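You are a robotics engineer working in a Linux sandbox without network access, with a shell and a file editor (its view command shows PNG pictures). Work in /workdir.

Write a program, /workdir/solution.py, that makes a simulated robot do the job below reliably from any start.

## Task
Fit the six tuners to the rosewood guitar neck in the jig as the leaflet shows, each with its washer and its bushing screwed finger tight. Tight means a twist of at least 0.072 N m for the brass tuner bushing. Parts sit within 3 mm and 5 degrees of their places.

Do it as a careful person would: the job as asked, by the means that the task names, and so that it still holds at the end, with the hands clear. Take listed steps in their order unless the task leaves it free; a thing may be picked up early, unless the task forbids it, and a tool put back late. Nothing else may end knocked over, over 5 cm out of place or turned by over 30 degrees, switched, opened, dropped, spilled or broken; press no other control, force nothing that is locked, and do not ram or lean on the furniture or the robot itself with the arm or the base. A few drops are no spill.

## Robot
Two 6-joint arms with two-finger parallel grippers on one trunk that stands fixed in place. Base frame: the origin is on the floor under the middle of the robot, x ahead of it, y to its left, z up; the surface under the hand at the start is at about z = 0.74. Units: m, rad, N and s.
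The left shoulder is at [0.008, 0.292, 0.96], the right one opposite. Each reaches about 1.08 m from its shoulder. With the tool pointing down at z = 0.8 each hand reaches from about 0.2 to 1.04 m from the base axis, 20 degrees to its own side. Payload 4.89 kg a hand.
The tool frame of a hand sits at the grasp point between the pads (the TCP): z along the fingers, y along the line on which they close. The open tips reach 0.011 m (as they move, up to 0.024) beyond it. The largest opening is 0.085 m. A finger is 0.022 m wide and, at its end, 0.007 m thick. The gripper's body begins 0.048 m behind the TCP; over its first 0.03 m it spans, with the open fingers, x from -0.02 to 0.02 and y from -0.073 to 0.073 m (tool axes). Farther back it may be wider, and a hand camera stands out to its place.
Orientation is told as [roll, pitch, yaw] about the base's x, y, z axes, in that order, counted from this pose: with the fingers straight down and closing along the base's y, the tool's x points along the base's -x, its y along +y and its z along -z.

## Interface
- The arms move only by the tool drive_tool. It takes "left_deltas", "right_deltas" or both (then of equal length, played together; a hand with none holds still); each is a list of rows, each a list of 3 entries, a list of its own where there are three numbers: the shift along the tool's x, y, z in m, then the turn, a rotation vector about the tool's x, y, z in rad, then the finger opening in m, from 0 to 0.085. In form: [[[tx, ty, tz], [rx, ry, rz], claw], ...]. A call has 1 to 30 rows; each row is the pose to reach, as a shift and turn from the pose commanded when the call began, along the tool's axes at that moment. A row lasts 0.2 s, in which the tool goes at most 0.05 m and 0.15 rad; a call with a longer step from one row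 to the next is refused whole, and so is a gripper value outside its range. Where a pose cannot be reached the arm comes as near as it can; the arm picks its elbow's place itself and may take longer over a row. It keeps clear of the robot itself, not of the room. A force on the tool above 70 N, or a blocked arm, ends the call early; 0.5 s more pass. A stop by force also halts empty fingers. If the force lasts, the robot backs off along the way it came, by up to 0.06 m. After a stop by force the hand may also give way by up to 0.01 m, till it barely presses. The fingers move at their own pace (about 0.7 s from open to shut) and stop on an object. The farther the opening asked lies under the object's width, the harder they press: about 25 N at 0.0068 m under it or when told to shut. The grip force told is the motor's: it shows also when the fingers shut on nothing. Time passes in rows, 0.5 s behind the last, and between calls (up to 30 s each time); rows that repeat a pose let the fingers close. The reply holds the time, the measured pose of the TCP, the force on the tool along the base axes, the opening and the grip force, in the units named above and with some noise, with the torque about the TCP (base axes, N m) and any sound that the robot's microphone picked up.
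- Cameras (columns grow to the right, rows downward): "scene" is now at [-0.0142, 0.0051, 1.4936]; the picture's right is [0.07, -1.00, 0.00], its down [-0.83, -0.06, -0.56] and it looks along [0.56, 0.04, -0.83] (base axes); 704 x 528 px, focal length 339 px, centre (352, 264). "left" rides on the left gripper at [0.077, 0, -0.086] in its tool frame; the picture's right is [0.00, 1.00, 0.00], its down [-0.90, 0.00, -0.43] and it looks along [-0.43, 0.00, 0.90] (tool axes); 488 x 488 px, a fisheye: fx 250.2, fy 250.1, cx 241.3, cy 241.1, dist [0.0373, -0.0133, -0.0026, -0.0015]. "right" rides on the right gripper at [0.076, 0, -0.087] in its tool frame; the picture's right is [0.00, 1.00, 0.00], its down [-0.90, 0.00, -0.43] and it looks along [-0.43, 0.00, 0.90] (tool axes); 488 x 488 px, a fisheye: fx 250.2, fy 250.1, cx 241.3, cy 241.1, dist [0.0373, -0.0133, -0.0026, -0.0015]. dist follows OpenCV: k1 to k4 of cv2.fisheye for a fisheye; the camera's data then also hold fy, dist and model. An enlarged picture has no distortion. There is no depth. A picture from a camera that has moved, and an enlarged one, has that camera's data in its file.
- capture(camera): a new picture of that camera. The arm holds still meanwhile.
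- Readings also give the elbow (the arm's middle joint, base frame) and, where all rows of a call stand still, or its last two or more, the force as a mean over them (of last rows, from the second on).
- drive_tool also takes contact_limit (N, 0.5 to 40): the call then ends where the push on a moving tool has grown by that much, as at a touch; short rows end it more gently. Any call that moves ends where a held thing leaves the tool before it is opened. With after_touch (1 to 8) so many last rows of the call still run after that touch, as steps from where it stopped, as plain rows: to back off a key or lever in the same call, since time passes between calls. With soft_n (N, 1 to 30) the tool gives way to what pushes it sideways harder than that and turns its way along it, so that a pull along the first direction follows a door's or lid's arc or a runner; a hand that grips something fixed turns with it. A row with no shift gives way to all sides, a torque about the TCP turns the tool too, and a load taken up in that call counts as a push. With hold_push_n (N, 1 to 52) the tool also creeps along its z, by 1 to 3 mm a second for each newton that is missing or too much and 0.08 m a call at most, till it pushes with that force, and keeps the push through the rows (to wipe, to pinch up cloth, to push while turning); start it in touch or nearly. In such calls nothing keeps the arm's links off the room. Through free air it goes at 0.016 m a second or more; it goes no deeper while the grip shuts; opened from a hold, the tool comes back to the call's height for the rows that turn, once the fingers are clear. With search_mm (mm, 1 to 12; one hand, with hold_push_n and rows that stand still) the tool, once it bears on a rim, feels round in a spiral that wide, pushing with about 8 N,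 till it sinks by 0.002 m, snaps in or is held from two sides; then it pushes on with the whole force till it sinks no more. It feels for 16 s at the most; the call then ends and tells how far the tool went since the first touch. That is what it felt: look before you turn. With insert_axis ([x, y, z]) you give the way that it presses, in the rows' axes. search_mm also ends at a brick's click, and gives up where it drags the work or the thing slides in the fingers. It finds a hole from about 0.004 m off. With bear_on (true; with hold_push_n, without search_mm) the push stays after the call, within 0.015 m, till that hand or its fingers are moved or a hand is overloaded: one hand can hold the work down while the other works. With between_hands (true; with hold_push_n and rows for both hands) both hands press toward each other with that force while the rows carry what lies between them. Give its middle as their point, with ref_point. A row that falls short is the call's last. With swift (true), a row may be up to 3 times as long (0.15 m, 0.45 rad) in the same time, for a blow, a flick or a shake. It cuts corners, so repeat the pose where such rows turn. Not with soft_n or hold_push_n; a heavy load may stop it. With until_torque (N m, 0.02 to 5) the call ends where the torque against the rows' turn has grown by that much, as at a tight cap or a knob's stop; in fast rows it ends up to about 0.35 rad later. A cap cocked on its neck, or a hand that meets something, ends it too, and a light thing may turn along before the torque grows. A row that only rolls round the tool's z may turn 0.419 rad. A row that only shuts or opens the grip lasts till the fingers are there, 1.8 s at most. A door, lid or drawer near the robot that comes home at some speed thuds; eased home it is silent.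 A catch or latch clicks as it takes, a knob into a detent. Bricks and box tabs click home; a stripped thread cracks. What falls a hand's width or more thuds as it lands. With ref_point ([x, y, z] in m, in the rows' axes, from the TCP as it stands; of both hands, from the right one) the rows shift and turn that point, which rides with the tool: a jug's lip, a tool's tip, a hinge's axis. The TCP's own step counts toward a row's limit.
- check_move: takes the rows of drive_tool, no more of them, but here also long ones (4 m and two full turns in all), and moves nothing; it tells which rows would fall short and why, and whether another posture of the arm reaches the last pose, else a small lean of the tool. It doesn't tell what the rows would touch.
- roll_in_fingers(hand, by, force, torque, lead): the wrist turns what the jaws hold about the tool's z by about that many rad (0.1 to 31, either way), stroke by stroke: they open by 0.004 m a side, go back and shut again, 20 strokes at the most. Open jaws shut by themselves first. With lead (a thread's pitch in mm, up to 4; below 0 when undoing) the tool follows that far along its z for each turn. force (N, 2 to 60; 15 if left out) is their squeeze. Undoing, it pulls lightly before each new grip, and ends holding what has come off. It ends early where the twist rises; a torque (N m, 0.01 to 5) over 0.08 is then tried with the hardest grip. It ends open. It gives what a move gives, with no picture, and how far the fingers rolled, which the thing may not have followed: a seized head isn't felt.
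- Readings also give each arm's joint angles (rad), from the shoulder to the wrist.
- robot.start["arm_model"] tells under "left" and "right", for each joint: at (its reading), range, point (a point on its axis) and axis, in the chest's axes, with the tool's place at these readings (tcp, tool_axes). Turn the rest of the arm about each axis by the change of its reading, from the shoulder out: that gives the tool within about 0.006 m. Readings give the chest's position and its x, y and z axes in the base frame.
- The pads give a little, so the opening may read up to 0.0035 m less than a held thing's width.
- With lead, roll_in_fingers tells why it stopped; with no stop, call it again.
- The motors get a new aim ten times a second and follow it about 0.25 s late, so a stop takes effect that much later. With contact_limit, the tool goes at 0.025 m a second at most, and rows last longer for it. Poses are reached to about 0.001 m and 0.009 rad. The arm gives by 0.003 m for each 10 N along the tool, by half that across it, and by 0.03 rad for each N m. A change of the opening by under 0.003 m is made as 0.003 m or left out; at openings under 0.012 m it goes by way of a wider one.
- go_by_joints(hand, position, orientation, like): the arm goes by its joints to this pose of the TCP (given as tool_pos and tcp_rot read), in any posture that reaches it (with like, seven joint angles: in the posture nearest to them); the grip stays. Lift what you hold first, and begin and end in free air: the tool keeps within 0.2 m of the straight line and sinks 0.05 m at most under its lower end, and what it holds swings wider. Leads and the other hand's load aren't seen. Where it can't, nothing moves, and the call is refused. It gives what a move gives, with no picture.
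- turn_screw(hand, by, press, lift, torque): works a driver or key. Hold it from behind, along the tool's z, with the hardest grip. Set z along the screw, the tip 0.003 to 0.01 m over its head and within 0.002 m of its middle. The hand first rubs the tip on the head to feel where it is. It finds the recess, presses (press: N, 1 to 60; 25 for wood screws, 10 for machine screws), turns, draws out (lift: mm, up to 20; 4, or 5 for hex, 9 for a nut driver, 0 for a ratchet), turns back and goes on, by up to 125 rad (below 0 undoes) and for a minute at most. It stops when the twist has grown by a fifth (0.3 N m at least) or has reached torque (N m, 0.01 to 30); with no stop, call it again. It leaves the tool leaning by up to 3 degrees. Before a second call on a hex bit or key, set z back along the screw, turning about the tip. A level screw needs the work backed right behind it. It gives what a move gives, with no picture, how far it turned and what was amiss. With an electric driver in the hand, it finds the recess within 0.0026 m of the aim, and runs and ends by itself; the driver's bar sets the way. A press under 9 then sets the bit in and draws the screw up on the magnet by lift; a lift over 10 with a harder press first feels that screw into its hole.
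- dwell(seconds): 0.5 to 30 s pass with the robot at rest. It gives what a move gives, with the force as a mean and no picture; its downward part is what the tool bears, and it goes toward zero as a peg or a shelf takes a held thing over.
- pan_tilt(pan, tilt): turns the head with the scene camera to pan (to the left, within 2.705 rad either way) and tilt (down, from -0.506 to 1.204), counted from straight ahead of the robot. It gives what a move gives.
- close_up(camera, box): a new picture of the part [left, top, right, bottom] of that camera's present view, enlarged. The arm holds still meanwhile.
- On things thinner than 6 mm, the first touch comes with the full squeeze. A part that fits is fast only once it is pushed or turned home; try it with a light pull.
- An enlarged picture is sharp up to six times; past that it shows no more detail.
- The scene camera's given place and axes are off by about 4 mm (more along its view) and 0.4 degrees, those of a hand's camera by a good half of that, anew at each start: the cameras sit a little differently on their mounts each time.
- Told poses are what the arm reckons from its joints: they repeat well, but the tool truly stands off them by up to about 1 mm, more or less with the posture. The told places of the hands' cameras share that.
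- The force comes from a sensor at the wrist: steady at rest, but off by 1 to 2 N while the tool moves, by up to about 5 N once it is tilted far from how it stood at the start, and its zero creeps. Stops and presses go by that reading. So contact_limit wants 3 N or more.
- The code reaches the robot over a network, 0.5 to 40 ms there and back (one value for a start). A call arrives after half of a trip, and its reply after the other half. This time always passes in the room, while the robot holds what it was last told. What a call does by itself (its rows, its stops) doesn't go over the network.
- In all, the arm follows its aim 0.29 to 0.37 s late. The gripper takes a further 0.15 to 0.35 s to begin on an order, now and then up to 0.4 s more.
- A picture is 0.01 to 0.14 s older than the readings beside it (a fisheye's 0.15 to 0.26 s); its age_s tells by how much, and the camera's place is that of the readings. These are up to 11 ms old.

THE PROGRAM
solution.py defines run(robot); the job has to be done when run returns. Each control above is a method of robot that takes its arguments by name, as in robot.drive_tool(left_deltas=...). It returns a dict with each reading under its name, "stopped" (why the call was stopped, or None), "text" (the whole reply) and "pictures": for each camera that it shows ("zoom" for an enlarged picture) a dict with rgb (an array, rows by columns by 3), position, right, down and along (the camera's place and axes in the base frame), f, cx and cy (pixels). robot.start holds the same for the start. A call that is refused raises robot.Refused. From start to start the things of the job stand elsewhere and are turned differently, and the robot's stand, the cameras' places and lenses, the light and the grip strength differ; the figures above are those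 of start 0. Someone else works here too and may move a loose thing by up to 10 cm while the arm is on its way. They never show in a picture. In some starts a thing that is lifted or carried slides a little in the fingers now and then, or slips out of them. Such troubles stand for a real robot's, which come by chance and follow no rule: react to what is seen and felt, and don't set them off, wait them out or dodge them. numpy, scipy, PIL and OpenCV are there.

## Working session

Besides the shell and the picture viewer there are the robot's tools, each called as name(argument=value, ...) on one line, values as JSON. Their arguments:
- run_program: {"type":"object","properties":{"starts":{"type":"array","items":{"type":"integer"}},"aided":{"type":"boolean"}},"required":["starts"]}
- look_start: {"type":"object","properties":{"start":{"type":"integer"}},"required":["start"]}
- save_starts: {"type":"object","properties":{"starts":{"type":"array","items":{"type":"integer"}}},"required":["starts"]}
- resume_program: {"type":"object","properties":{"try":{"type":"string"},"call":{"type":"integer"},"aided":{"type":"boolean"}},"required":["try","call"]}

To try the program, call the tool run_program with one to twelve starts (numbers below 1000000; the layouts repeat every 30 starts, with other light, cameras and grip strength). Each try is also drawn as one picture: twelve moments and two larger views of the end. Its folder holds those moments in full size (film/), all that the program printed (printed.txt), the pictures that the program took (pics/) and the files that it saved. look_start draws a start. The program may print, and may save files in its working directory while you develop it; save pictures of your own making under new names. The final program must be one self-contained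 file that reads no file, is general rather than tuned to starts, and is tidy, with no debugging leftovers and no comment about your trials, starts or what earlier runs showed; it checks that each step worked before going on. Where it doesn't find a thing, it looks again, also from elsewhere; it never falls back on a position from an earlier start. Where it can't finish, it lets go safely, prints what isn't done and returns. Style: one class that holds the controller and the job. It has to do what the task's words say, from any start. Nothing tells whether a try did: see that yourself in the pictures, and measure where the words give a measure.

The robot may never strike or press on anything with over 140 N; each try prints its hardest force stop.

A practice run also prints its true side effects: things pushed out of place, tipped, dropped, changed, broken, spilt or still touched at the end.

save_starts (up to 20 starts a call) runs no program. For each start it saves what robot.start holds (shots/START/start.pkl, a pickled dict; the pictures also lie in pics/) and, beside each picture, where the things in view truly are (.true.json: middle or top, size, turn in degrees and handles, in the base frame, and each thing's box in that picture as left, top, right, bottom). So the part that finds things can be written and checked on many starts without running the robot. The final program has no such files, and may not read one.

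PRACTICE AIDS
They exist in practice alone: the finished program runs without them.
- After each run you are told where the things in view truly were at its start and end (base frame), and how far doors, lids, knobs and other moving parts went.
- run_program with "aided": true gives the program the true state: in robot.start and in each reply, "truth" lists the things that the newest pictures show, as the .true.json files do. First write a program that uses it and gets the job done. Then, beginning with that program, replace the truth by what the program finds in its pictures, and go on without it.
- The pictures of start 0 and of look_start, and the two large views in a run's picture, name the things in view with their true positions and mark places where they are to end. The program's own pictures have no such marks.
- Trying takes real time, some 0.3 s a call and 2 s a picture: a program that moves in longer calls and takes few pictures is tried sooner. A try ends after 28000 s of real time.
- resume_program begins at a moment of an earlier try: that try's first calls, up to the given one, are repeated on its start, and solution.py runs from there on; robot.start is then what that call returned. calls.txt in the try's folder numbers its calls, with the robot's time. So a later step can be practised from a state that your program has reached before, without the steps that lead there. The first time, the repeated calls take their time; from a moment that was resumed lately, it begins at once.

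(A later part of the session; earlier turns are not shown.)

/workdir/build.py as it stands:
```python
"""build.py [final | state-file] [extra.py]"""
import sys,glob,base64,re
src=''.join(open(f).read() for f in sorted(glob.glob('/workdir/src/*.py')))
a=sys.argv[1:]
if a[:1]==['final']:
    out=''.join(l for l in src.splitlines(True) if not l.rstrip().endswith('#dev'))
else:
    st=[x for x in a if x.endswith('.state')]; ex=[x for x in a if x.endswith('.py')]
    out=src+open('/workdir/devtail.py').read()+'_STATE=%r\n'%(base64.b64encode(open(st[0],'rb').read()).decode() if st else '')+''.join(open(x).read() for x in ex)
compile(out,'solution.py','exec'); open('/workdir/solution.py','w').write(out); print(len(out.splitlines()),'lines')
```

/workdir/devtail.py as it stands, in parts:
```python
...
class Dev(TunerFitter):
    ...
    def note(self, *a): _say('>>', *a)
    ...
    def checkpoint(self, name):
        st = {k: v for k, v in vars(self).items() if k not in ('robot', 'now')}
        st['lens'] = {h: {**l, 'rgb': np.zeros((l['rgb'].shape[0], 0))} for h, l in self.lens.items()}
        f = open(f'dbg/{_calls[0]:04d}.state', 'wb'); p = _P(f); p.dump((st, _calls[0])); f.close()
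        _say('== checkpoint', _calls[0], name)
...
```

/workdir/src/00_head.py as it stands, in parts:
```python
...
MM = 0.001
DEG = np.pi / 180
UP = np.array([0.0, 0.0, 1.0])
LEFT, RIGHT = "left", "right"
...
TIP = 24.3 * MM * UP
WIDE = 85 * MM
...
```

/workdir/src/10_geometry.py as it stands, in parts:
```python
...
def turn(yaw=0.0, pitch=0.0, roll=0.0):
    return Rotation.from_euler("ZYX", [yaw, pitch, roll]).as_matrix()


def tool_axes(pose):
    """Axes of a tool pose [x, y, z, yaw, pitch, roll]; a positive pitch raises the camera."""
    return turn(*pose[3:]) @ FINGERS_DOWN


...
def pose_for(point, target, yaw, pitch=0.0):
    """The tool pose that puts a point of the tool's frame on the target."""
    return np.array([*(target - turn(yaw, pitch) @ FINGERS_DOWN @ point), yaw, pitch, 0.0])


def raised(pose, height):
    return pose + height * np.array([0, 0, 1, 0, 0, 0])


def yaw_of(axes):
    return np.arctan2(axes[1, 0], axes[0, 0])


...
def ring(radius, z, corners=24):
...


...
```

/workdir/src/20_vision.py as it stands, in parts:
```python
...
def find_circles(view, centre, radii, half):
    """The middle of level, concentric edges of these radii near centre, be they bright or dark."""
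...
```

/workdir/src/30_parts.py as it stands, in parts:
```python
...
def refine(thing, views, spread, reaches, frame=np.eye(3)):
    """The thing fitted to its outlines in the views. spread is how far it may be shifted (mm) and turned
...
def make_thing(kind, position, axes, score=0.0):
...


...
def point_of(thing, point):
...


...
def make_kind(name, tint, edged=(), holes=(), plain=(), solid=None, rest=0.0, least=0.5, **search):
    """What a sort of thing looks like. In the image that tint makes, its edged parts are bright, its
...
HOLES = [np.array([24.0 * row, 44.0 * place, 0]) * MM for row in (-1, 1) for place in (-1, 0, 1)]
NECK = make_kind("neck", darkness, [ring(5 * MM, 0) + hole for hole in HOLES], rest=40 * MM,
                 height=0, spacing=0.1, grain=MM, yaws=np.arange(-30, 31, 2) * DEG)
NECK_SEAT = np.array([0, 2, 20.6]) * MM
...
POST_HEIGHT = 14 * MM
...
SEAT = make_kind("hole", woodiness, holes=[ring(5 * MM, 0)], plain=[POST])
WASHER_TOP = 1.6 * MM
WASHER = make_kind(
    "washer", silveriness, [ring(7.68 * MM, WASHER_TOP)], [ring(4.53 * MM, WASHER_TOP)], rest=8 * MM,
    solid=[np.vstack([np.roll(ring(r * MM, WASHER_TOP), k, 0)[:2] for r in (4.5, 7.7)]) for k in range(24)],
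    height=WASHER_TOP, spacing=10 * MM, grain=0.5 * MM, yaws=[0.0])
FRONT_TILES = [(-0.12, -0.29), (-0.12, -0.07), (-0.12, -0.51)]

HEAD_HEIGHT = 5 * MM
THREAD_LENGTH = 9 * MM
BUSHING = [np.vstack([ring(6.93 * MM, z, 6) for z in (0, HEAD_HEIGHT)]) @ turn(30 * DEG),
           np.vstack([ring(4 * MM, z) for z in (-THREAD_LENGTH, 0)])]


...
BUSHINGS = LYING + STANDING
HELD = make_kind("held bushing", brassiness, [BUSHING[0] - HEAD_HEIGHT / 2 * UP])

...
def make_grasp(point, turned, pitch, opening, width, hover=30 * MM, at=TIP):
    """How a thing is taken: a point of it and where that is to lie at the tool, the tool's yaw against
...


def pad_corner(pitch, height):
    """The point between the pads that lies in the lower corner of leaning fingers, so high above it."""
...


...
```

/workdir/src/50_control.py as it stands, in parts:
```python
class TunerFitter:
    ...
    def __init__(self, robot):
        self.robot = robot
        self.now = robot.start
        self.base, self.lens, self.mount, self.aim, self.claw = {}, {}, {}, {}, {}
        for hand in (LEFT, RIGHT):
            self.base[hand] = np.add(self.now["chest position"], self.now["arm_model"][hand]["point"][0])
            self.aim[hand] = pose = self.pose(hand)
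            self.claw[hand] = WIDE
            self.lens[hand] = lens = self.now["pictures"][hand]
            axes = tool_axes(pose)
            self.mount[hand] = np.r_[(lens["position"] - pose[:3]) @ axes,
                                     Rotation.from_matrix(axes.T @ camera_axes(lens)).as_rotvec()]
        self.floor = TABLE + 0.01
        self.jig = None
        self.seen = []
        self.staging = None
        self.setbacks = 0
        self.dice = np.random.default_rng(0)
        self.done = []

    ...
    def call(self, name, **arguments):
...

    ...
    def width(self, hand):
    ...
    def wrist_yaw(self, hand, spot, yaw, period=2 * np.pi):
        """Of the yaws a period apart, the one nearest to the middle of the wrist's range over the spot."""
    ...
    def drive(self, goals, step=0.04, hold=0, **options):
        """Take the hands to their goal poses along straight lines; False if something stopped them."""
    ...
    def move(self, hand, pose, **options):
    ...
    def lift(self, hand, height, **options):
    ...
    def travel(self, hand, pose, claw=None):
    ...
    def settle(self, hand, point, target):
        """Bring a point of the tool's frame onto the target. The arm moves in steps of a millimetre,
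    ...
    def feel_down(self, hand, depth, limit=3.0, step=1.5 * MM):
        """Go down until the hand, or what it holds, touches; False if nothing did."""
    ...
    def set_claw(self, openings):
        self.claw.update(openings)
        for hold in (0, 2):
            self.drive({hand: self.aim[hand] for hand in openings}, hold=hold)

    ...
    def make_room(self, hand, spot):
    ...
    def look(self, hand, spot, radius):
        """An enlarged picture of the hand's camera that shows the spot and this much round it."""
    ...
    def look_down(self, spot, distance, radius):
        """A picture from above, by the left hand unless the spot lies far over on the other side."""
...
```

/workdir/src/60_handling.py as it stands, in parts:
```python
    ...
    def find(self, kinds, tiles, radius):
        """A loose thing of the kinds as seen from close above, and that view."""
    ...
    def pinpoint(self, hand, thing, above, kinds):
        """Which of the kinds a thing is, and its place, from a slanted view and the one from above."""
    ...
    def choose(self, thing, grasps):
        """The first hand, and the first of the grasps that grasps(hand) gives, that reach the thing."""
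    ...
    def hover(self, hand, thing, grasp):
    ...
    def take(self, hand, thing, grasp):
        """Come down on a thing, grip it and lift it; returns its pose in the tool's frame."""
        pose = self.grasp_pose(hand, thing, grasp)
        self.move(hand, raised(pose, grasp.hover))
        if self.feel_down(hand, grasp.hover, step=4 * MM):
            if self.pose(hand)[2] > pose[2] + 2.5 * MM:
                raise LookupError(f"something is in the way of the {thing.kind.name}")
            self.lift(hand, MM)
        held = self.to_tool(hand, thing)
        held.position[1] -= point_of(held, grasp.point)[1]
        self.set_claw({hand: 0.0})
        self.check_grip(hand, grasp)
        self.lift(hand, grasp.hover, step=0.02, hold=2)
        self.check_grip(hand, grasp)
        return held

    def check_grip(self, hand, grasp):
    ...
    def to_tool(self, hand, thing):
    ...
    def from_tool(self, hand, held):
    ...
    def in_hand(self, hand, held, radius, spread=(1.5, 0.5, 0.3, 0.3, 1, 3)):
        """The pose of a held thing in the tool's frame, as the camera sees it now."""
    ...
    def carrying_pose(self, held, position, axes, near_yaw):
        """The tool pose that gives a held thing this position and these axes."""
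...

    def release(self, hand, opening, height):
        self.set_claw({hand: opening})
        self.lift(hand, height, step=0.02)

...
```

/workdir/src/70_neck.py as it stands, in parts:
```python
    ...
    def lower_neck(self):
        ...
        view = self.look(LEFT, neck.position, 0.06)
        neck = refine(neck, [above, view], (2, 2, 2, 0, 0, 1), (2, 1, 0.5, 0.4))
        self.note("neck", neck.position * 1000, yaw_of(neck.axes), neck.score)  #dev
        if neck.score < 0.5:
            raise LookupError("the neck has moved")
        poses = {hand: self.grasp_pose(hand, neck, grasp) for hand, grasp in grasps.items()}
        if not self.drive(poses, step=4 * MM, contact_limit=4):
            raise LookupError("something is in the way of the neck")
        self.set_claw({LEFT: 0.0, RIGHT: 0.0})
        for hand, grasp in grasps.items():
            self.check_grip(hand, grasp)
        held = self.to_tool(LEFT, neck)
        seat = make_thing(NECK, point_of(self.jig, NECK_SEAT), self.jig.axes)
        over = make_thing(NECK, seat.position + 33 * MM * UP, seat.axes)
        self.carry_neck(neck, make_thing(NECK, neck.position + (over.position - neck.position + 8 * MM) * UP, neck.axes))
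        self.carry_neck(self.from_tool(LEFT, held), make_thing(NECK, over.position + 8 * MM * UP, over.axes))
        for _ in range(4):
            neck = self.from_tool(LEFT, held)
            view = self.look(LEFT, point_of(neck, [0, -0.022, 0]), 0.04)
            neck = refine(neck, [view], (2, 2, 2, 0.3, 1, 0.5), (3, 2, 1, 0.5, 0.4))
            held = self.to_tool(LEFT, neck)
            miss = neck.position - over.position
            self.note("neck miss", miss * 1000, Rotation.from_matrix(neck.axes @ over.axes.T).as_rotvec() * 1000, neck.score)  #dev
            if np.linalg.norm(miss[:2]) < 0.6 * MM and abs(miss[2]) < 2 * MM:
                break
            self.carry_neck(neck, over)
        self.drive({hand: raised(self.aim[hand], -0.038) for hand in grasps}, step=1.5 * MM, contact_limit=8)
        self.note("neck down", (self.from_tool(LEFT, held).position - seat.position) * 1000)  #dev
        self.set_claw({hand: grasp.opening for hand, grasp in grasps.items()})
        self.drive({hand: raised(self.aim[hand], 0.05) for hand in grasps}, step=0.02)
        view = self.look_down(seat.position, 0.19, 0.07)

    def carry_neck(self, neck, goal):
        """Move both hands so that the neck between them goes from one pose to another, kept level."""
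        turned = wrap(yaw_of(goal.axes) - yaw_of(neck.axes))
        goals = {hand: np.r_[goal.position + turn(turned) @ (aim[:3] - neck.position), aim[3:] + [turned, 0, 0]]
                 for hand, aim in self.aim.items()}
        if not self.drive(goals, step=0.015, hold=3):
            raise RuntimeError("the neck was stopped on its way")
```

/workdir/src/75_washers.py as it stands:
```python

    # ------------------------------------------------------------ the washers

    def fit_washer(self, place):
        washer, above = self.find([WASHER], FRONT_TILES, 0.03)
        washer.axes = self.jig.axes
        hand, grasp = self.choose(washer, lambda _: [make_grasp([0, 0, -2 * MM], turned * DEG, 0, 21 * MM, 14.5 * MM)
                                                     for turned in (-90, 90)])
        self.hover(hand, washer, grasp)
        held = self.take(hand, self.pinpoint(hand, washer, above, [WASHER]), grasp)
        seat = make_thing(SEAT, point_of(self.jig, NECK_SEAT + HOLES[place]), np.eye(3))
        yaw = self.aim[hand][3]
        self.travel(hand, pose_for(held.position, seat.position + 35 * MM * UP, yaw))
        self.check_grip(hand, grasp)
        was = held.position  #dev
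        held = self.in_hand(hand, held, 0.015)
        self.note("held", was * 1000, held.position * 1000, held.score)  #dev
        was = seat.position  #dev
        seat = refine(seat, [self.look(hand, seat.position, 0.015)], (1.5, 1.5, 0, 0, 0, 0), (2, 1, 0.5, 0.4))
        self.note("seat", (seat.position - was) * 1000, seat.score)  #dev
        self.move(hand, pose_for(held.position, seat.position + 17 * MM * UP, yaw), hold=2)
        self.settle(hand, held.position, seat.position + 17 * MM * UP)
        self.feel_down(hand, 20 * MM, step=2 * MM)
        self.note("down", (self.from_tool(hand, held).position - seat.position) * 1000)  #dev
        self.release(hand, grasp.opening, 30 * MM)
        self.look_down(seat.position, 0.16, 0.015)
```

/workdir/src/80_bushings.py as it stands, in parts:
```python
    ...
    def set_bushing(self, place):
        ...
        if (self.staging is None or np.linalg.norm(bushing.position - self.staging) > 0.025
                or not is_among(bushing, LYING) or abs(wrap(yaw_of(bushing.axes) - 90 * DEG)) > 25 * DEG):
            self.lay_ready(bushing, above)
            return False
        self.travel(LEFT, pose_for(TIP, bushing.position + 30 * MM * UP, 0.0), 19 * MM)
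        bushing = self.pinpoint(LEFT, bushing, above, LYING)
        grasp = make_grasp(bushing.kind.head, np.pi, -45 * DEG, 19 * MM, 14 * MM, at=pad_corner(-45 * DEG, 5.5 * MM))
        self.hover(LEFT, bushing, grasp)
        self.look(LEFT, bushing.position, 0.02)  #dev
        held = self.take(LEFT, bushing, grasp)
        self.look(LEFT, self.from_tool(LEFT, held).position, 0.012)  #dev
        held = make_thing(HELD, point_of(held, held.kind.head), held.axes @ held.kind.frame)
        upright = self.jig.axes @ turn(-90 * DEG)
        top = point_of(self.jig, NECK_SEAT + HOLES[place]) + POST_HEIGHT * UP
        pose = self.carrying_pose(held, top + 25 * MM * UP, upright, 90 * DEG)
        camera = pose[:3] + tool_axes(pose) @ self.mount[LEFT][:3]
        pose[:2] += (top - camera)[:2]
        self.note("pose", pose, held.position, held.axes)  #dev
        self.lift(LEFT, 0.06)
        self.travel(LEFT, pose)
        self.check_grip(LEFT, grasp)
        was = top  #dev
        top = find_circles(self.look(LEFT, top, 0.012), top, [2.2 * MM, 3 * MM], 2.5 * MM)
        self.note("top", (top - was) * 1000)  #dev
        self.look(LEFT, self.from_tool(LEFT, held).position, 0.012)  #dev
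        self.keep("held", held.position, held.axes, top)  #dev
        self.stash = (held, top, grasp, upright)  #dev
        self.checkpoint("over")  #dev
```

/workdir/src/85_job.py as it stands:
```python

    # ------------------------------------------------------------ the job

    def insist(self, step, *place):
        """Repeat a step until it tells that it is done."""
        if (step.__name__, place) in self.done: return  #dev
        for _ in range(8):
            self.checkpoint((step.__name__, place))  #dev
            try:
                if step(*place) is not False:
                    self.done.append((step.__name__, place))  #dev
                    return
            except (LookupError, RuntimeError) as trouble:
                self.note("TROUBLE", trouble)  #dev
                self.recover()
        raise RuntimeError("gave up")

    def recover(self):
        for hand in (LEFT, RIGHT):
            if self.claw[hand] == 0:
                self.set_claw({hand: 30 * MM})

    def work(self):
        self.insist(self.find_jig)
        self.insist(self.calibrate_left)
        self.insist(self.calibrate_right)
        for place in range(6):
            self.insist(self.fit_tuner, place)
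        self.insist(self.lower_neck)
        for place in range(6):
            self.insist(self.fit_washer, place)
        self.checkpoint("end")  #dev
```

```bash
cd /workdir && python3 - <<'EOF'
import re
def sub(f,a,b):
    s=open(f).read(); assert s.count(a)==1,(f,a,s.count(a)); open(f,'w').write(s.replace(a,b))
# --- control state
sub('src/50_control.py','''        self.seen = []
''','''        self.seats = []
        self.seen = []
        self.taken_at = {}
''')
sub('src/60_handling.py','''        self.set_claw({hand: 0.0})
        self.check_grip(hand, grasp)
        self.lift(hand, grasp.hover, step=0.02, hold=2)''','''        self.taken_at[hand] = self.aim[hand]
        self.set_claw({hand: 0.0})
        self.check_grip(hand, grasp)
        self.lift(hand, grasp.hover, step=0.02, hold=2)''')
sub('src/60_handling.py','''    def release(self, hand, opening, height):''','''    def thread_on(self, hand, point, top, depth):
        """Let the ring whose lower end is at a point of the tool's frame down over the top of a post.
        Where it meets the top, try beside it."""
        for miss in [np.zeros(3), *ring(0.8 * MM, 0, 5), *ring(1.6 * MM, 0, 8)]:
            self.settle(hand, point, top + miss + 2 * MM * UP)
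            self.feel_down(hand, depth + 2 * MM)
            pose = self.pose(hand)
            sunk = top[2] - pose[2] - tool_axes(pose)[2] @ point
            self.note("sunk", sunk * 1000, miss * 1000)  #dev
            if sunk > 4 * MM:
                return
            self.lift(hand, sunk + 3 * MM)
        raise LookupError("the part does not go over the post")

    def release(self, hand, opening, height):''')
sub('src/30_parts.py','''FRONT_TILES = [(-0.12, -0.29), (-0.12, -0.07), (-0.12, -0.51)]
''','''FRONT_TILES = [(-0.12, -0.29), (-0.12, -0.07), (-0.12, -0.51), (-0.1, 0.15),
               (0.12, 0.15), (0.12, -0.07), (0.12, -0.29), (-0.09, 0.36)]
''')
sub('src/30_parts.py','''THREAD_LENGTH = 9 * MM
''','''THREAD_LENGTH = 9 * MM
THREAD_PITCH_MM = 0.75
TIGHT = 0.072
''')
sub('src/30_parts.py','''HELD = make_kind("held bushing", brassiness, [BUSHING[0] - HEAD_HEIGHT / 2 * UP])''','''HEAD = make_kind("bushing's head", brassiness, [BUSHING[0] - HEAD_HEIGHT / 2 * UP])''')
s=open('src/70_neck.py').read()
a=s.index('        self.drive({hand: raised(self.aim[hand], -0.038)'); b=s.index('    def carry_neck')
s=s[:a]+'''        self.press_neck_home(held, seat)
        self.set_claw({hand: grasp.opening for hand, grasp in grasps.items()})
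        self.drive({hand: raised(self.aim[hand], 0.05) for hand in grasps}, step=0.02)

    def press_neck_home(self, held, seat):
        """Let the neck down; where it hangs on a post or a collar, ease it to the side and try again."""
        for miss in [*ring(MM, 0, 4), *ring(1.5 * MM, 0, 4) @ turn(45 * DEG)]:
            height = self.from_tool(LEFT, held).position[2] - seat.position[2]
            self.drive({hand: raised(aim, -height - 5 * MM) for hand, aim in self.aim.items()},
                       step=1.5 * MM, contact_limit=8)
            neck = self.from_tool(LEFT, held)
            self.note("neck down", (neck.position - seat.position) * 1000)  #dev
            if neck.position[2] - seat.position[2] < 3 * MM:
                return
            self.carry_neck(neck, make_thing(NECK, np.r_[(seat.position + miss)[:2], neck.position[2] + 3 * MM], seat.axes))
        raise RuntimeError("the neck does not go down over the posts")

    def check_neck(self):
        """Feel that the headstock lies on the tuners, and see that a post stands in each of its holes."""
        face = point_of(self.jig, NECK_SEAT)
        self.make_room(LEFT, face)
        self.travel(LEFT, pose_for(TIP, point_of(self.jig, NECK_SEAT + [0, 22 * MM, 20 * MM]), yaw_of(self.jig.axes)), 12 * MM)
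        self.feel_down(LEFT, 25 * MM, step=MM)
        height = self.pose(LEFT)[2] - TIP[2] - face[2]
        self.lift(LEFT, 0.03)
        view = self.look_down(face, 0.19, 0.06)
        seats = [make_thing(SEAT, point_of(self.jig, NECK_SEAT + hole), np.eye(3)) for hole in HOLES]
        found = [refine(seat, [view], (1.5, 1.5, 0, 0, 0, 0), (2, 1, 0.5)) for seat in seats]
        self.note("neck check", height * 1000, [(((f.position - s.position) * 1000).round(1)[:2].tolist(), round(float(f.score), 2)) for f, s in zip(found, seats)])  #dev
        if abs(height) > 2.5 * MM or np.median([seat.score for seat in found]) < 0.4:
            raise RuntimeError("the neck does not lie on the tuners")
        self.seats = [seat.position for seat in seats]

'''+s[b:]
s=s.replace('''        self.set_claw({LEFT: 0.0, RIGHT: 0.0})
''','''        self.taken_at.update(poses)
        self.set_claw({LEFT: 0.0, RIGHT: 0.0})
''')
open('src/70_neck.py','w').write(s)

open('src/75_washers.py','w').write('''
    # ------------------------------------------------------------ the washers

    def washer_grasps(self, hand):
        """Across the rail: upright, or leaning where the arm is stretched."""
        places = [(0, TIP)] + [(pitch * DEG, pad_corner(pitch * DEG, 0) + [-3 * MM, 0, 0]) for pitch in (15, 28)]
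        return [make_grasp([0, 0, -2 * MM], turned * DEG, pitch, 21 * MM, 14.5 * MM, at=at)
                for pitch, at in places for turned in (-90, 90) if hand == LEFT]

    def fit_washer(self, place):
        washer, above = self.find([WASHER], FRONT_TILES, 0.03)
        washer.axes = self.jig.axes
        hand, grasp = self.choose(washer, self.washer_grasps)
        self.hover(hand, washer, grasp)
        held = self.take(hand, self.pinpoint(hand, washer, above, [WASHER]), grasp)
        seat = make_thing(SEAT, self.seats[place], np.eye(3))
        yaw = self.aim[hand][3]
        self.travel(hand, pose_for(held.position, seat.position + 35 * MM * UP, yaw, grasp.pitch))
        self.check_grip(hand, grasp)
        was = held.position  #dev
        held = self.in_hand(hand, held, 0.015)
        self.note("held", was * 1000, held.position * 1000, held.score)  #dev
        seat = refine(seat, [self.look(hand, seat.position, 0.015)], (1.5, 1.5, 0, 0, 0, 0), (2, 1, 0.5, 0.4))
        self.note("seat", (seat.position - self.seats[place]) * 1000, seat.score)  #dev
        top = seat.position + POST_HEIGHT * UP
        self.move(hand, pose_for(held.position, top + 2 * MM * UP, yaw, grasp.pitch), hold=2)
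        self.thread_on(hand, held.position, top, POST_HEIGHT + 3 * MM)
        self.release(hand, grasp.opening, 30 * MM)
        washer = refine(make_thing(WASHER, seat.position, np.eye(3)), [self.look(hand, seat.position, 0.015)],
                        (1.5, 1.5, 0, 0, 0, 0), (3, 2, 1, 0.5))
        self.note("washer", (washer.position - seat.position) * 1000, washer.score)  #dev
        if washer.score < 0.35 or np.linalg.norm(washer.position - seat.position) > 2.5 * MM:
            raise LookupError("the washer does not lie round its post")
''')

s=open('src/80_bushings.py').read()
a=s.index('        self.look(LEFT, bushing.position, 0.02)  #dev')
s=s[:a]+'''        held = self.take(LEFT, bushing, grasp)
        held = make_thing(HEAD, point_of(held, held.kind.head), held.axes @ held.kind.frame)
        upright = self.jig.axes @ turn(-90 * DEG)
        top = self.seats[place] + POST_HEIGHT * UP
        pose = self.carrying_pose(held, top + 25 * MM * UP, upright, 90 * DEG)
        camera = pose[:3] + tool_axes(pose) @ self.mount[LEFT][:3]
        pose[:2] += (top - camera)[:2]
        self.lift(LEFT, 0.06)
        self.travel(LEFT, pose)
        self.check_grip(LEFT, grasp)
        top = find_circles(self.look(LEFT, top, 0.012), top, [2.2 * MM, 3 * MM], 2.5 * MM)
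        self.note("top", (top - self.seats[place]) * 1000)  #dev
        face = point_of(self.from_tool(LEFT, held), HEAD_HEIGHT / 2 * UP)
        bore = find_circles(self.look(LEFT, face, 0.012), face, [3.2 * MM, 3.45 * MM], 3 * MM)
        self.note("bore", (bore - face) * 1000)  #dev
        end = self.to_tool(LEFT, make_thing(HEAD, bore - (HEAD_HEIGHT + THREAD_LENGTH) * UP, upright))
        self.move(LEFT, self.carrying_pose(end, top + 2 * MM * UP, upright, 90 * DEG), hold=2)
        self.thread_on(LEFT, end.position, top, 10 * MM)
        self.release(LEFT, grasp.opening, 30 * MM)
        if self.bushing_on(place) is None:
            raise LookupError("the bushing does not stand on its post")

    def bushing_on(self, place):
        """The head of the bushing on a post as two views show it, or None."""
        seat = self.seats[place]
        middle = self.wrist_yaw(LEFT, seat, 0.0)
        views = []
        for yaw in sorted([middle - 60 * DEG, middle + 60 * DEG], key=lambda yaw: abs(yaw - self.aim[LEFT][3])):
            self.travel(LEFT, pose_for(TIP, seat + 29 * MM * UP, yaw), 22 * MM)
            views.append(self.look(LEFT, seat + 8 * MM * UP, 0.016))
        guesses = [make_thing(HEAD, seat + height * MM * UP, turn(yaw * DEG)) for height in (4, 8, 12) for yaw in (0, 30)]
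        head = max((refine(guess, views, (1, 1, 3, 1, 1, 15), (3, 2, 1, 0.5, 0.4)) for guess in guesses),
                   key=lambda head: head.score)
        self.note("head", (head.position - seat) * 1000, yaw_of(head.axes) / DEG, head.score)  #dev
        return head if head.score > 0.4 and np.linalg.norm((head.position - seat)[:2]) < 2.5 * MM else None

    def reach_round(self, axis, yaw):
        """Put the open fingers round a bushing's head, with their tips just over the washer."""
        tips = axis + 3.5 * MM * UP
        self.travel(LEFT, pose_for(TIP, tips, yaw), 22 * MM)
        self.settle(LEFT, TIP, tips)

    def roll(self, angle, torque):
        """Turn a bushing in the fingers, stroke by stroke; True if its twist stopped them."""
        reply = self.call("roll_in_fingers", hand=LEFT, by=angle, force=15, torque=torque,
                          lead=np.sign(angle) * THREAD_PITCH_MM)
        self.aim[LEFT], self.claw[LEFT] = self.pose(LEFT), self.width(LEFT)
        return "twist" in (reply["stopped"] or "")

    def screw_down(self, place):
        """Run a bushing down its thread until its head meets the washer."""
        axis = self.seats[place]
        for _ in range(4):
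            self.reach_round(axis, self.aim[LEFT][3])
            if self.roll(11.8, 0.1):
                break
        self.release(LEFT, 22 * MM, 26 * MM)
        head = self.bushing_on(place)
        if head is None or head.position[2] - axis[2] > WASHER_TOP + HEAD_HEIGHT / 2 + 1.2 * MM:
            raise LookupError("the bushing's head is not down on its washer")
        return self.snug(axis, yaw_of(head.axes) + 30 * DEG)

    def snug(self, axis, flats):
        """With the fingers on the head's flats, turn it on by small steps till the wrist feels twice
        the twist that is needed, or the fingers ride up the corners with less; False if it is not tight."""
        self.reach_round(axis, self.wrist_yaw(LEFT, axis, flats, 60 * DEG))
        zero = np.mean([self.call("dwell", seconds=0.5)["left_moment"][2] for _ in range(3)])
        self.set_claw({LEFT: 0.0})
        twists = [0.0]
        while len(twists) < 20 and min(twists[-2:]) < 2 * TIGHT:
            self.move(LEFT, self.aim[LEFT] - [0, 0, 0, 5 * DEG, 0, 0])
            twists.append(self.now["left_moment"][2] - zero)
        self.note("twists", np.round(twists, 3))  #dev
        self.release(LEFT, 22 * MM, 26 * MM)
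        return bool(sorted(twists)[-2] > 1.4 * TIGHT)
'''
open('src/80_bushings.py','w').write(s)

open('src/85_job.py','w').write('''
    # ------------------------------------------------------------ the job

    def let_go(self):
        """Put back what the hands still hold, open them and lift them clear."""
        shut = [hand for hand in (LEFT, RIGHT) if self.claw[hand] == 0]
        holding = [hand for hand in shut if self.width(hand) > 3 * MM and hand in self.taken_at]
        if any(np.linalg.norm(self.aim[hand] - self.taken_at[hand]) > 3 * MM for hand in holding):
            clear = self.floor + 0.11
            for poses in (self.aim, self.taken_at):
                self.drive({hand: raised(poses[hand], clear - poses[hand][2]) for hand in holding}, step=0.02)
            self.drive({hand: self.taken_at[hand] for hand in holding}, step=4 * MM, contact_limit=4)
        if shut:
            self.set_claw({hand: min(max(self.width(hand) + 10 * MM, 22 * MM), WIDE) for hand in shut})
        for hand, aim in list(self.aim.items()):
            if aim[2] < self.floor + 0.1:
                self.drive({hand: raised(aim, self.floor + 0.11 - aim[2])}, step=0.02)
        self.taken_at = {}

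    def insist(self, step, *place):
        """Repeat a step until it is done. A step gives False when it has made headway but is not done yet."""
        if (step.__name__, place) in self.done: return  #dev
        self.setbacks = 0
        for _ in range(12):
            self.checkpoint((step.__name__, place))  #dev
            try:
                if step(*place) is not False:
                    self.done.append((step.__name__, place))  #dev
                    return
            except (LookupError, RuntimeError, self.robot.Refused) as trouble:
                self.note("TROUBLE", trouble)  #dev
                print("trouble", _calls, step.__name__, place, trouble)  #dev
                self.let_go()
                self.setbacks += 1
                if self.setbacks == 4:
                    raise RuntimeError(str(trouble)) from trouble
        raise RuntimeError("the step makes no headway")

    def work(self):
        steps = [("finding the jig", self.find_jig), ("measuring the jig", self.calibrate_left),
                 ("measuring the right camera", self.calibrate_right)]
        steps += [(f"tuner {place + 1}", self.fit_tuner, place) for place in range(6)]
        steps += [("lowering the neck", self.lower_neck), ("checking the neck", self.check_neck)]
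        steps += [(f"washer {place + 1}", self.fit_washer, place) for place in range(6)]
        for place in range(6):
            steps += [(f"bushing {place + 1}", self.set_bushing, place),
                      (f"tightening bushing {place + 1}", self.screw_down, place)]
        try:
            while steps:
                self.insist(*steps[0][1:])
                steps.pop(0)
            print("All six tuners are fitted, each with its washer and its bushing tight.")
        except RuntimeError as trouble:
            print(f"Stopped because {trouble}. Not done: {', '.join(step[0] for step in steps)}.")
        self.let_go()
        for hand in (LEFT, RIGHT):
            self.drive({hand: raised(self.aim[hand], 1.08 - self.aim[hand][2])})
        self.checkpoint("end")  #dev
''')
EOF
python3 build.py && python3 lint.py dev
```

```text
1335 lines
unknown _calls in insist
unused: ['heading', 'on_plane']
long: [721, 968, 994, 1001, 1163]
```

```bash
cd /workdir && python3 - <<'EOF'
def sub(f,a,b):
    s=open(f).read(); assert s.count(a)==1,(f,a,s.count(a)); open(f,'w').write(s.replace(a,b))
sub('src/50_control.py','''        self.claw.update(openings)
''','''        self.claw.update(openings)
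        self.taken_at = {hand: pose for hand, pose in self.taken_at.items() if self.claw[hand] == 0}
''')
sub('src/60_handling.py','''        self.taken_at[hand] = self.aim[hand]
        self.set_claw({hand: 0.0})
''','''        self.set_claw({hand: 0.0})
        self.taken_at[hand] = self.aim[hand]
''')
sub('src/70_neck.py','''        self.taken_at.update(poses)
        self.set_claw({LEFT: 0.0, RIGHT: 0.0})
''','''        self.set_claw({LEFT: 0.0, RIGHT: 0.0})
        self.taken_at.update(poses)
''')
sub('src/85_job.py','''        holding = [hand for hand in shut if self.width(hand) > 3 * MM and hand in self.taken_at]''','''        holding = [hand for hand in self.taken_at if self.width(hand) > 3 * MM]''')
sub('src/85_job.py','''        self.taken_at = {}
''','')
EOF
python3 build.py
```

```text
1335 lines
```

run_program(starts=[0,1], aided=true)

```text
start 0: the program ran to its end; ended at 2078 s after 986 calls; force stops 0; side effects: none; picture: runs/027_start0/film.png
truly, at the start (base frame, m): rosewood guitar neck middle [0.614, -0.071, 0.783], turned -90.0 degrees; bass side tuner middle [0.599, 0.339, 0.768], turned -39.0 degrees; tuner washer middle [0.394, -0.05, 0.758], turned -90.0 degrees; bass side tuner middle [0.4, 0.371, 0.768], turned -179.0 degrees; tuner washer middle [0.394, -0.094, 0.758], turned -90.0 degrees; bass side tuner middle [0.408, 0.252, 0.768], turned 21.0 degrees; tuner washer middle [0.394, -0.138, 0.758], turned -90.0 degrees; treble side tuner middle [0.346, 0.239, 0.768], turned -103.0 degrees; tuner washer middle [0.394, -0.182, 0.758], turned -90.0 degrees; treble side tuner middle [0.346, 0.345, 0.768], turned 105.0 degrees; tuner washer middle [0.394, -0.226, 0.758], turned -90.0 degrees; treble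 side tuner middle [0.347, 0.396, 0.768], turned -92.0 degrees; tuner washer middle [0.394, -0.27, 0.758], turned -90.0 degrees; brass tuner bushing middle [0.394, 0.18, 0.755], turned 171.0 degrees; brass tuner bushing middle [0.421, -0.08, 0.755], turned 1.0 degrees; brass tuner bushing middle [0.372, 0.068, 0.755], turned -153.0 degrees
truly, at the end (base frame, m): rosewood guitar neck middle [0.487, -0.071, 0.792], turned -90.0 degrees; bass side tuner middle [0.451, 0.196, 0.792], turned -93.0 degrees; tuner washer middle [0.463, 0.155, 0.799], turned -90.0 degrees; bass side tuner middle [0.451, 0.152, 0.792], turned -93.0 degrees; tuner washer middle [0.463, 0.111, 0.799], turned -90.0 degrees; bass side tuner middle [0.45, 0.108, 0.792], turned -93.0 degrees; tuner washer middle [0.463, 0.199, 0.799], turned -91.0 degrees; treble side tuner middle [0.524, 0.151, 0.792], turned -93.0 degrees; tuner washer middle [0.511, 0.111, 0.799], turned -92.0 degrees; treble side tuner middle [0.524, 0.107, 0.792], turned -93.0 degrees; tuner washer middle [0.511, 0.155, 0.799], turned -92.0 degrees; treble side tuner middle [0.524, 0.195, 0.792], turned -93.0 degrees; tuner washer middle [0.511, 0.199, 0.799], turned -91.0 degrees; brass tuner bushing middle [0.511, 0.155, 0.798], turned -67.0 degrees; brass tuner bushing middle [0.463, 0.111, 0.798], turned -65.0 degrees; brass tuner bushing middle [0.463, 0.199, 0.798], turned 50.0 degrees
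All six tuners are fitted, each with its washer and its bushing tight.

start 1: the program ran to its end; ended at 382 s after 326 calls; force stops 0; side effects: none; picture: runs/027_start1/film.png
truly, at the start (base frame, m): rosewood guitar neck middle [0.514, -0.071, 0.783], turned -90.0 degrees; bass side tuner middle [0.418, 0.326, 0.768], turned 113.0 degrees; tuner washer middle [0.294, -0.05, 0.758], turned -90.0 degrees; bass side tuner middle [0.357, 0.279, 0.768], turned 32.0 degrees; tuner washer middle [0.294, -0.094, 0.758], turned -90.0 degrees; bass side tuner middle [0.281, 0.263, 0.768], turned -88.0 degrees; tuner washer middle [0.294, -0.138, 0.758], turned -90.0 degrees; treble side tuner middle [0.233, 0.393, 0.768], turned 92.0 degrees; tuner washer middle [0.294, -0.182, 0.758], turned -90.0 degrees; treble side tuner middle [0.252, 0.343, 0.768], turned 70.0 degrees; tuner washer middle [0.294, -0.226, 0.758], turned -90.0 degrees; treble side tuner middle [0.493, 0.375, 0.768], turned -178.0 degrees; tuner washer middle [0.294, -0.27, 0.758], turned -90.0 degrees; brass tuner bushing middle [0.251, 0.123, 0.755], turned -130.0 degrees; brass tuner bushing middle [0.274, 0.16, 0.755], turned -83.0 degrees; brass tuner bushing middle [0.258, 0.084, 0.755], turned -80.0 degrees
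truly, at the end (base frame, m): rosewood guitar neck middle [0.514, -0.071, 0.783], turned -90.0 degrees; bass side tuner middle [0.351, 0.107, 0.792], turned -90.0 degrees; tuner washer middle [0.294, -0.05, 0.758], turned -90.0 degrees; bass side tuner middle [0.351, 0.152, 0.792], turned -90.0 degrees; tuner washer middle [0.294, -0.094, 0.758], turned -90.0 degrees; bass side tuner middle [0.351, 0.196, 0.792], turned -90.0 degrees; tuner washer middle [0.294, -0.138, 0.758], turned -90.0 degrees; treble side tuner middle [0.423, 0.151, 0.792], turned -89.0 degrees; tuner washer middle [0.294, -0.182, 0.758], turned -90.0 degrees; treble side tuner middle [0.423, 0.108, 0.792], turned -90.0 degrees; tuner washer middle [0.294, -0.226, 0.758], turned -90.0 degrees; treble side tuner middle [0.493, 0.375, 0.768], turned -178.0 degrees; tuner washer middle [0.294, -0.27, 0.758], turned -90.0 degrees; brass tuner bushing middle [0.251, 0.123, 0.755], turned -130.0 degrees; brass tuner bushing middle [0.274, 0.16, 0.755], turned -84.0 degrees; brass tuner bushing middle [0.258, 0.084, 0.755], turned -80.0 degrees
trouble [284] fit_tuner (5,) the treble tuner has moved
trouble [297] fit_tuner (5,) the treble tuner has moved
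trouble [310] fit_tuner (5,) the treble tuner has moved
trouble [323] fit_tuner (5,) the treble tuner has moved
Stopped because the treble tuner has moved. Not done: tuner 6, lowering the neck, checking the neck, washer 1, washer 2, washer 3, washer 4, washer 5, washer 6, bushing 1, tightening bushing 1, bushing 2, tightening bushing 2, bushing 3, tightening bushing 3, bushing 4, tightening bushing 4, bushing 5, tightening bushing 5, bushing 6, tightening bushing 6.
```

```bash
cd /workdir && for d in runs/00[79]_* runs/01[017]_* runs/027_*; do echo $d $(stat -c %y $d/calls.txt | cut -c12-19) first $(ls -tr --time-style=+%T -l $d/dbg 2>/dev/null | sed -n 2p | awk '{print $6}') last $(ls -t --time-style=+%T -l $d/dbg 2>/dev/null | sed -n 2p | awk '{print $6}') calls $(wc -l < $d/calls.txt) pics $(ls $d/pics | grep -c png); done; ls runs/027_start0; tail -3 runs/027_start0/calls.txt | cut -c1-200
```

```text
runs/007_start0 00:00:00 first last calls 7 pics 7
runs/007_start1 00:00:00 first last calls 7 pics 7
runs/007_start10 00:00:00 first last calls 7 pics 7
runs/007_start11 00:00:00 first last calls 7 pics 7
runs/007_start2 00:00:00 first last calls 7 pics 7
runs/007_start3 00:00:00 first last calls 7 pics 7
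runs/007_start4 00:00:00 first last calls 7 pics 7
runs/007_start5 00:00:00 first last calls 7 pics 7
runs/007_start6 00:00:00 first last calls 7 pics 7
runs/007_start7 00:00:00 first last calls 7 pics 7
runs/007_start8 00:00:00 first last calls 7 pics 7
runs/007_start9 00:00:00 first last calls 7 pics 7
runs/009_start0 00:00:00 first 11:59:15 last 12:00:00 calls 36 pics 13
runs/009_start1 00:00:00 first 11:59:12 last 11:59:57 calls 36 pics 13
runs/009_start2 00:00:00 first 11:59:14 last 11:59:57 calls 36 pics 13
runs/009_start21 00:00:00 first 11:59:13 last 11:59:55 calls 36 pics 13
runs/010_start0 00:00:00 first 12:04:16 last 12:07:35 calls 117 pics 27
runs/010_start1 00:00:00 first 12:04:13 last 12:12:32 calls 354 pics 58
runs/011_start0 00:00:00 first 12:15:09 last 12:20:21 calls 234 pics 49
runs/017_start17 00:00:00 first 12:47:31 last 12:50:26 calls 113 pics 30
runs/017_start20 00:00:00 first 12:47:32 last 12:48:37 calls 42 pics 15
runs/017_start4 00:00:00 first 12:47:32 last 12:48:43 calls 50 pics 15
runs/017_start8 00:00:00 first 12:47:34 last 12:48:46 calls 50 pics 15
runs/027_start0 00:00:00 first 13:56:11 last 15:01:48 calls 986 pics 157
runs/027_start1 00:00:00 first 13:56:11 last 14:04:36 calls 326 pics 62
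calls.txt
dbg
film
film.png
pics
printed.txt
solution.py
trace.txt
984 2075.0 s drive_tool
985 2076.9 s drive_tool
986 2077.8 s drive_tool
```

```bash
cd /workdir && grep -E '^(>>|==)' runs/027_start0/trace.txt | grep -v '>> seen' | sed -E 's/np\.float64\(([^)]*)\)/\1/g; s/ +/ /g' | cut -c1-170 | sed -n '30,400p'
```

```text
== checkpoint 198 ('fit_tuner', (5,))
>> fits [('treble tuner', 0.1, 0.86)]
>> held [ 0.0457 0.1243 29.4191] 1.0
>> depth [ 0.4111 -0.0799 -4.5164]
>> seated [-0.0481 0.2138 -0.4065] -0.29283073897636114 0.7077922077922078
== checkpoint 226 ('lower_neck', ())
>> neck [613.9282 154.892 788.5894] 0.0006449901123307305 0.956140350877193
>> neck miss [0.0383 0.0578 9.9349] [ 1.5316 7.6642 -0.026 ] 0.9224137931034483
>> neck miss [ 0.066 -0.1705 -0.2652] [ 0.0744 7.1728 -0.5348] 0.9051724137931034
>> neck down [ 0.466 -0.1705 1.3348]
== checkpoint 250 ('check_neck', ())
>> neck check -0.19999999999986695 [([0.8, 0.0], 0.94), ([0.5, 0.0], 1.0), ([0.8, -0.2], 1.0), ([0.6, 0.1], 1.0), ([0.6, 0.1], 0.88), ([0.7, -0.3], 0.94)]
== checkpoint 259 ('fit_washer', (0,))
>> fits [('washer', 8.3, 1.0)]
>> held [-0.1669 -0. 22.5 ] [-0.1493 -0.1715 22.5949] 1.0
>> seat [0.5825 0.1296 0. ] 0.9512195121951219
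>> sunk 12.288570069521166 [0. 0. 0.]
>> washer [ 0.4109 -0.4414 0. ] 0.8911764705882352
== checkpoint 286 ('fit_washer', (1,))
>> fits [('washer', 8.6, 1.0)]
>> held [ 0.0158 -0. 22.1001] [-0.0346 -0.1441 22.1386] 0.9857142857142858
>> seat [0.493 0.1136 0. ] 0.975609756097561
>> sunk 11.735481002718402 [0. 0. 0.]
>> washer [1.2128 0.2767 0. ] 0.8734883720930232
== checkpoint 309 ('fit_washer', (2,))
>> fits [('washer', 8.9, 1.0)]
>> held [-0.2384 0.004 22.3993] [ 0.0289 -0.1621 22.426 ] 0.9859154929577465
>> seat [0.4335 0.2779 0. ] 1.0
>> sunk 12.120823600918564 [0. 0. 0.]
>> washer [ 0.3173 -0.2383 0. ] 0.8670588235294118
== checkpoint 337 ('fit_washer', (3,))
>> fits [('washer', 8.1, 1.0)]
>> held [-0.1061 -0.004 22.0994] [-0.3184 -0.1257 22.1013] 0.9928571428571429
>> seat [0.3732 0.0131 0. ] 0.9512195121951219
>> sunk 11.800915382503742 [0. 0. 0.]
>> washer [-0.1925 -0.6497 0. ] 0.8588235294117648
== checkpoint 366 ('fit_washer', (4,))
>> fits [('washer', 8.7, 1.0)]
>> held [-0.278 -0. 22.3 ] [-0.4188 -0.0981 22.2637] 1.0
>> seat [0.2731 0.1345 0. ] 1.0
>> sunk 12.363722511008476 [0. 0. 0.]
>> washer [0.6397 0.5046 0. ] 0.8752941176470588
== checkpoint 388 ('fit_washer', (5,))
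>> fits [('washer', 8.0, 0.46)]
>> held [-0.5596 -0.006 22.8989] [-0.502 -0.1479 22.8658] 1.0
>> seat [0.6489 0.3082 0. ] 1.0
>> sunk 12.565670863335662 [0. 0. 0.]
>> washer [ 0.085 -0.3183 0. ] 0.8770588235294118
== checkpoint 414 ('set_bushing', (0,))
>> grasps left [(0.0, 0, 0, 0), (0.0, 180, 0, 0), (0.7, 0, 0, -5), (0.7, 180, 0, 5)]
>> fits [('bushing', 0.6, 0.89), ('tilted bushing', -0.4, 0.72)]
== checkpoint 441 ('set_bushing', (0,))
>> fits [('bushing', 0.3, 0.88), ('tilted bushing', -0.0, 0.59)]
>> top [ 1.7 -0.4 14. ]
>> bore [0.15 0.4 0. ]
>> sunk 9.36189884180615 [0. 0. 0.]
>> head [ 0.7914 0.0524 13.0355] 25.357054972332907 0.8636363636363636
== checkpoint 476 ('screw_down', (0,))
>> head [-0.0582 -0.0346 4.3198] 21.733145346839432 0.8928571428571429
>> twists [0. 0.12 0.1 0.12 0.12 0.16 0.21]
== checkpoint 505 ('set_bushing', (1,))
>> grasps left [(2.0, 30, 0, 0), (2.0, 210, 0, 0), (2.3, 255, 0, 5), (2.3, 75, 0, -5)]
>> fits [('bushing', -1.8, 0.66), ('tilted bushing', -1.2, 0.4)]
== checkpoint 529 ('set_bushing', (1,))
>> grasps left [(0.0, 0, 0, 0), (0.0, 180, 0, 0), (0.5, 90, 0, 0), (0.5, 270, 0, 0)]
>> fits [('bushing', -2.4, 0.67), ('tilted bushing', -0.2, 0.98)]
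== checkpoint 550 ('set_bushing', (1,))
>> fits [('bushing', -0.3, 0.67), ('tilted bushing', 0.1, 0.93)]
>> top [ 1.2 1.7 14. ]
>> bore [ 0.1 -0.05 0. ]
>> sunk 2.7399720235164113 [0. 0. 0.]
>> sunk 1.3835241607506286 [0.8 0. 0. ]
>> sunk 2.5666508301940456 [0.2472 0.7608 0. ]
>> sunk 3.444805408801474 [-0.6472 0.4702 0. ]
>> sunk 9.177448547286524 [-0.6472 -0.4702 0. ]
>> head [ 1.2718 0.4729 13.1338] 31.987250888653428 0.8409090909090909
== checkpoint 594 ('screw_down', (1,))
>> head [0.2754 0.0552 4.2884] 25.963105902833664 0.9523809523809523
>> twists [0. 0.1 0.12 0.16 0.17]
== checkpoint 629 ('set_bushing', (2,))
>> grasps left [(0.0, 0, 0, 0), (0.0, 180, 0, 0), (0.5, 90, 0, 0), (0.5, 270, 0, 0)]
>> fits [('bushing', 0.1, 0.81), ('tilted bushing', -0.8, 0.72)]
== checkpoint 657 ('set_bushing', (2,))
>> fits [('bushing', 0.5, 0.83), ('tilted bushing', 0.2, 0.6)]
>> top [ 1.4 -0.5 14. ]
>> bore [0.15 0.35 0. ]
>> sunk 2.5130150729279244 [0. 0. 0.]
>> sunk 1.1629559567308059 [0.8 0. 0. ]
>> sunk 9.893504399640825 [0.2472 0.7608 0. ]
>> head [0.499 0.1215 7.2584] -28.21750305503501 0.9882352941176471
== checkpoint 694 ('screw_down', (2,))
>> head [ 0.0324 -0.047 4.0079] 11.08913497230211 0.7976190476190477
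>> twists [0. 0.113 0.133 0.123 0.173 0.153]
== checkpoint 725 ('set_bushing', (3,))
>> grasps left [(0.0, 0, 0, 0), (0.0, 180, 0, 0), (0.5, 90, 0, 0), (0.5, 270, 0, 0)]
>> fits [('bushing', 0.4, 0.83), ('tilted bushing', -0.6, 0.73)]
== checkpoint 745 ('set_bushing', (3,))
>> fits [('bushing', 0.1, 0.83), ('tilted bushing', 0.3, 0.65)]
>> top [ 0.6 0.4 14. ]
>> bore [0.25 0.05 0. ]
>> sunk 9.948986073979517 [0. 0. 0.]
>> head [0.3113 0.3373 7.1378] -29.33917847675531 0.9882352941176471
== checkpoint 776 ('screw_down', (3,))
>> head [0.2161 0.0006 4.3363] 10.25845727000138 0.8095238095238095
>> twists [0. 0.113 0.123 0.113 0.123 0.113 0.173 0.193]
== checkpoint 809 ('set_bushing', (4,))
>> grasps left [(0.0, 0, 0, 0), (0.0, 180, 0, 0), (0.7, 0, 0, -5), (0.7, 180, 0, 5)]
>> fits [('bushing', 0.1, 0.94), ('tilted bushing', -0.5, 0.73)]
== checkpoint 828 ('set_bushing', (4,))
>> fits [('bushing', 0.4, 0.89), ('tilted bushing', -0.1, 0.61)]
>> top [-0.6 0.6 14. ]
>> bore [0.2 0.1 0. ]
>> sunk 10.041868381789001 [0. 0. 0.]
>> head [ 0.5381 0.6183 13.0494] 32.22925877114056 0.8522727272727273
== checkpoint 858 ('screw_down', (4,))
>> head [ 0.045 -0.1252 4.159 ] 24.61194370731329 0.9166666666666666
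>> twists [0. 0.063 0.093 0.093 0.093 0.113 0.153 0.153]
== checkpoint 891 ('set_bushing', (5,))
>> grasps left [(0.0, 0, 0, 0), (0.0, 180, 0, 0), (0.6, 90, 0, 0), (0.6, 270, 0, 0)]
>> fits [('bushing', 2.5, 0.39), ('tilted bushing', 1.3, 0.35)]
== checkpoint 921 ('set_bushing', (5,))
>> fits [('bushing', 0.3, 0.91), ('tilted bushing', 0.3, 0.64)]
>> top [ 0.9 0.05 14. ]
>> bore [0.2 0.2 0. ]
>> sunk 9.830901713262543 [0. 0. 0.]
>> head [ 0.3852 -0.1957 7.1433] -23.943736484392456 0.9882352941176471
== checkpoint 956 ('screw_down', (5,))
>> head [0.3932 0.0403 3.9102] 8.282223710903319 0.8333333333333334
>> twists [0. 0.15 0.17]
== checkpoint 986 end
```

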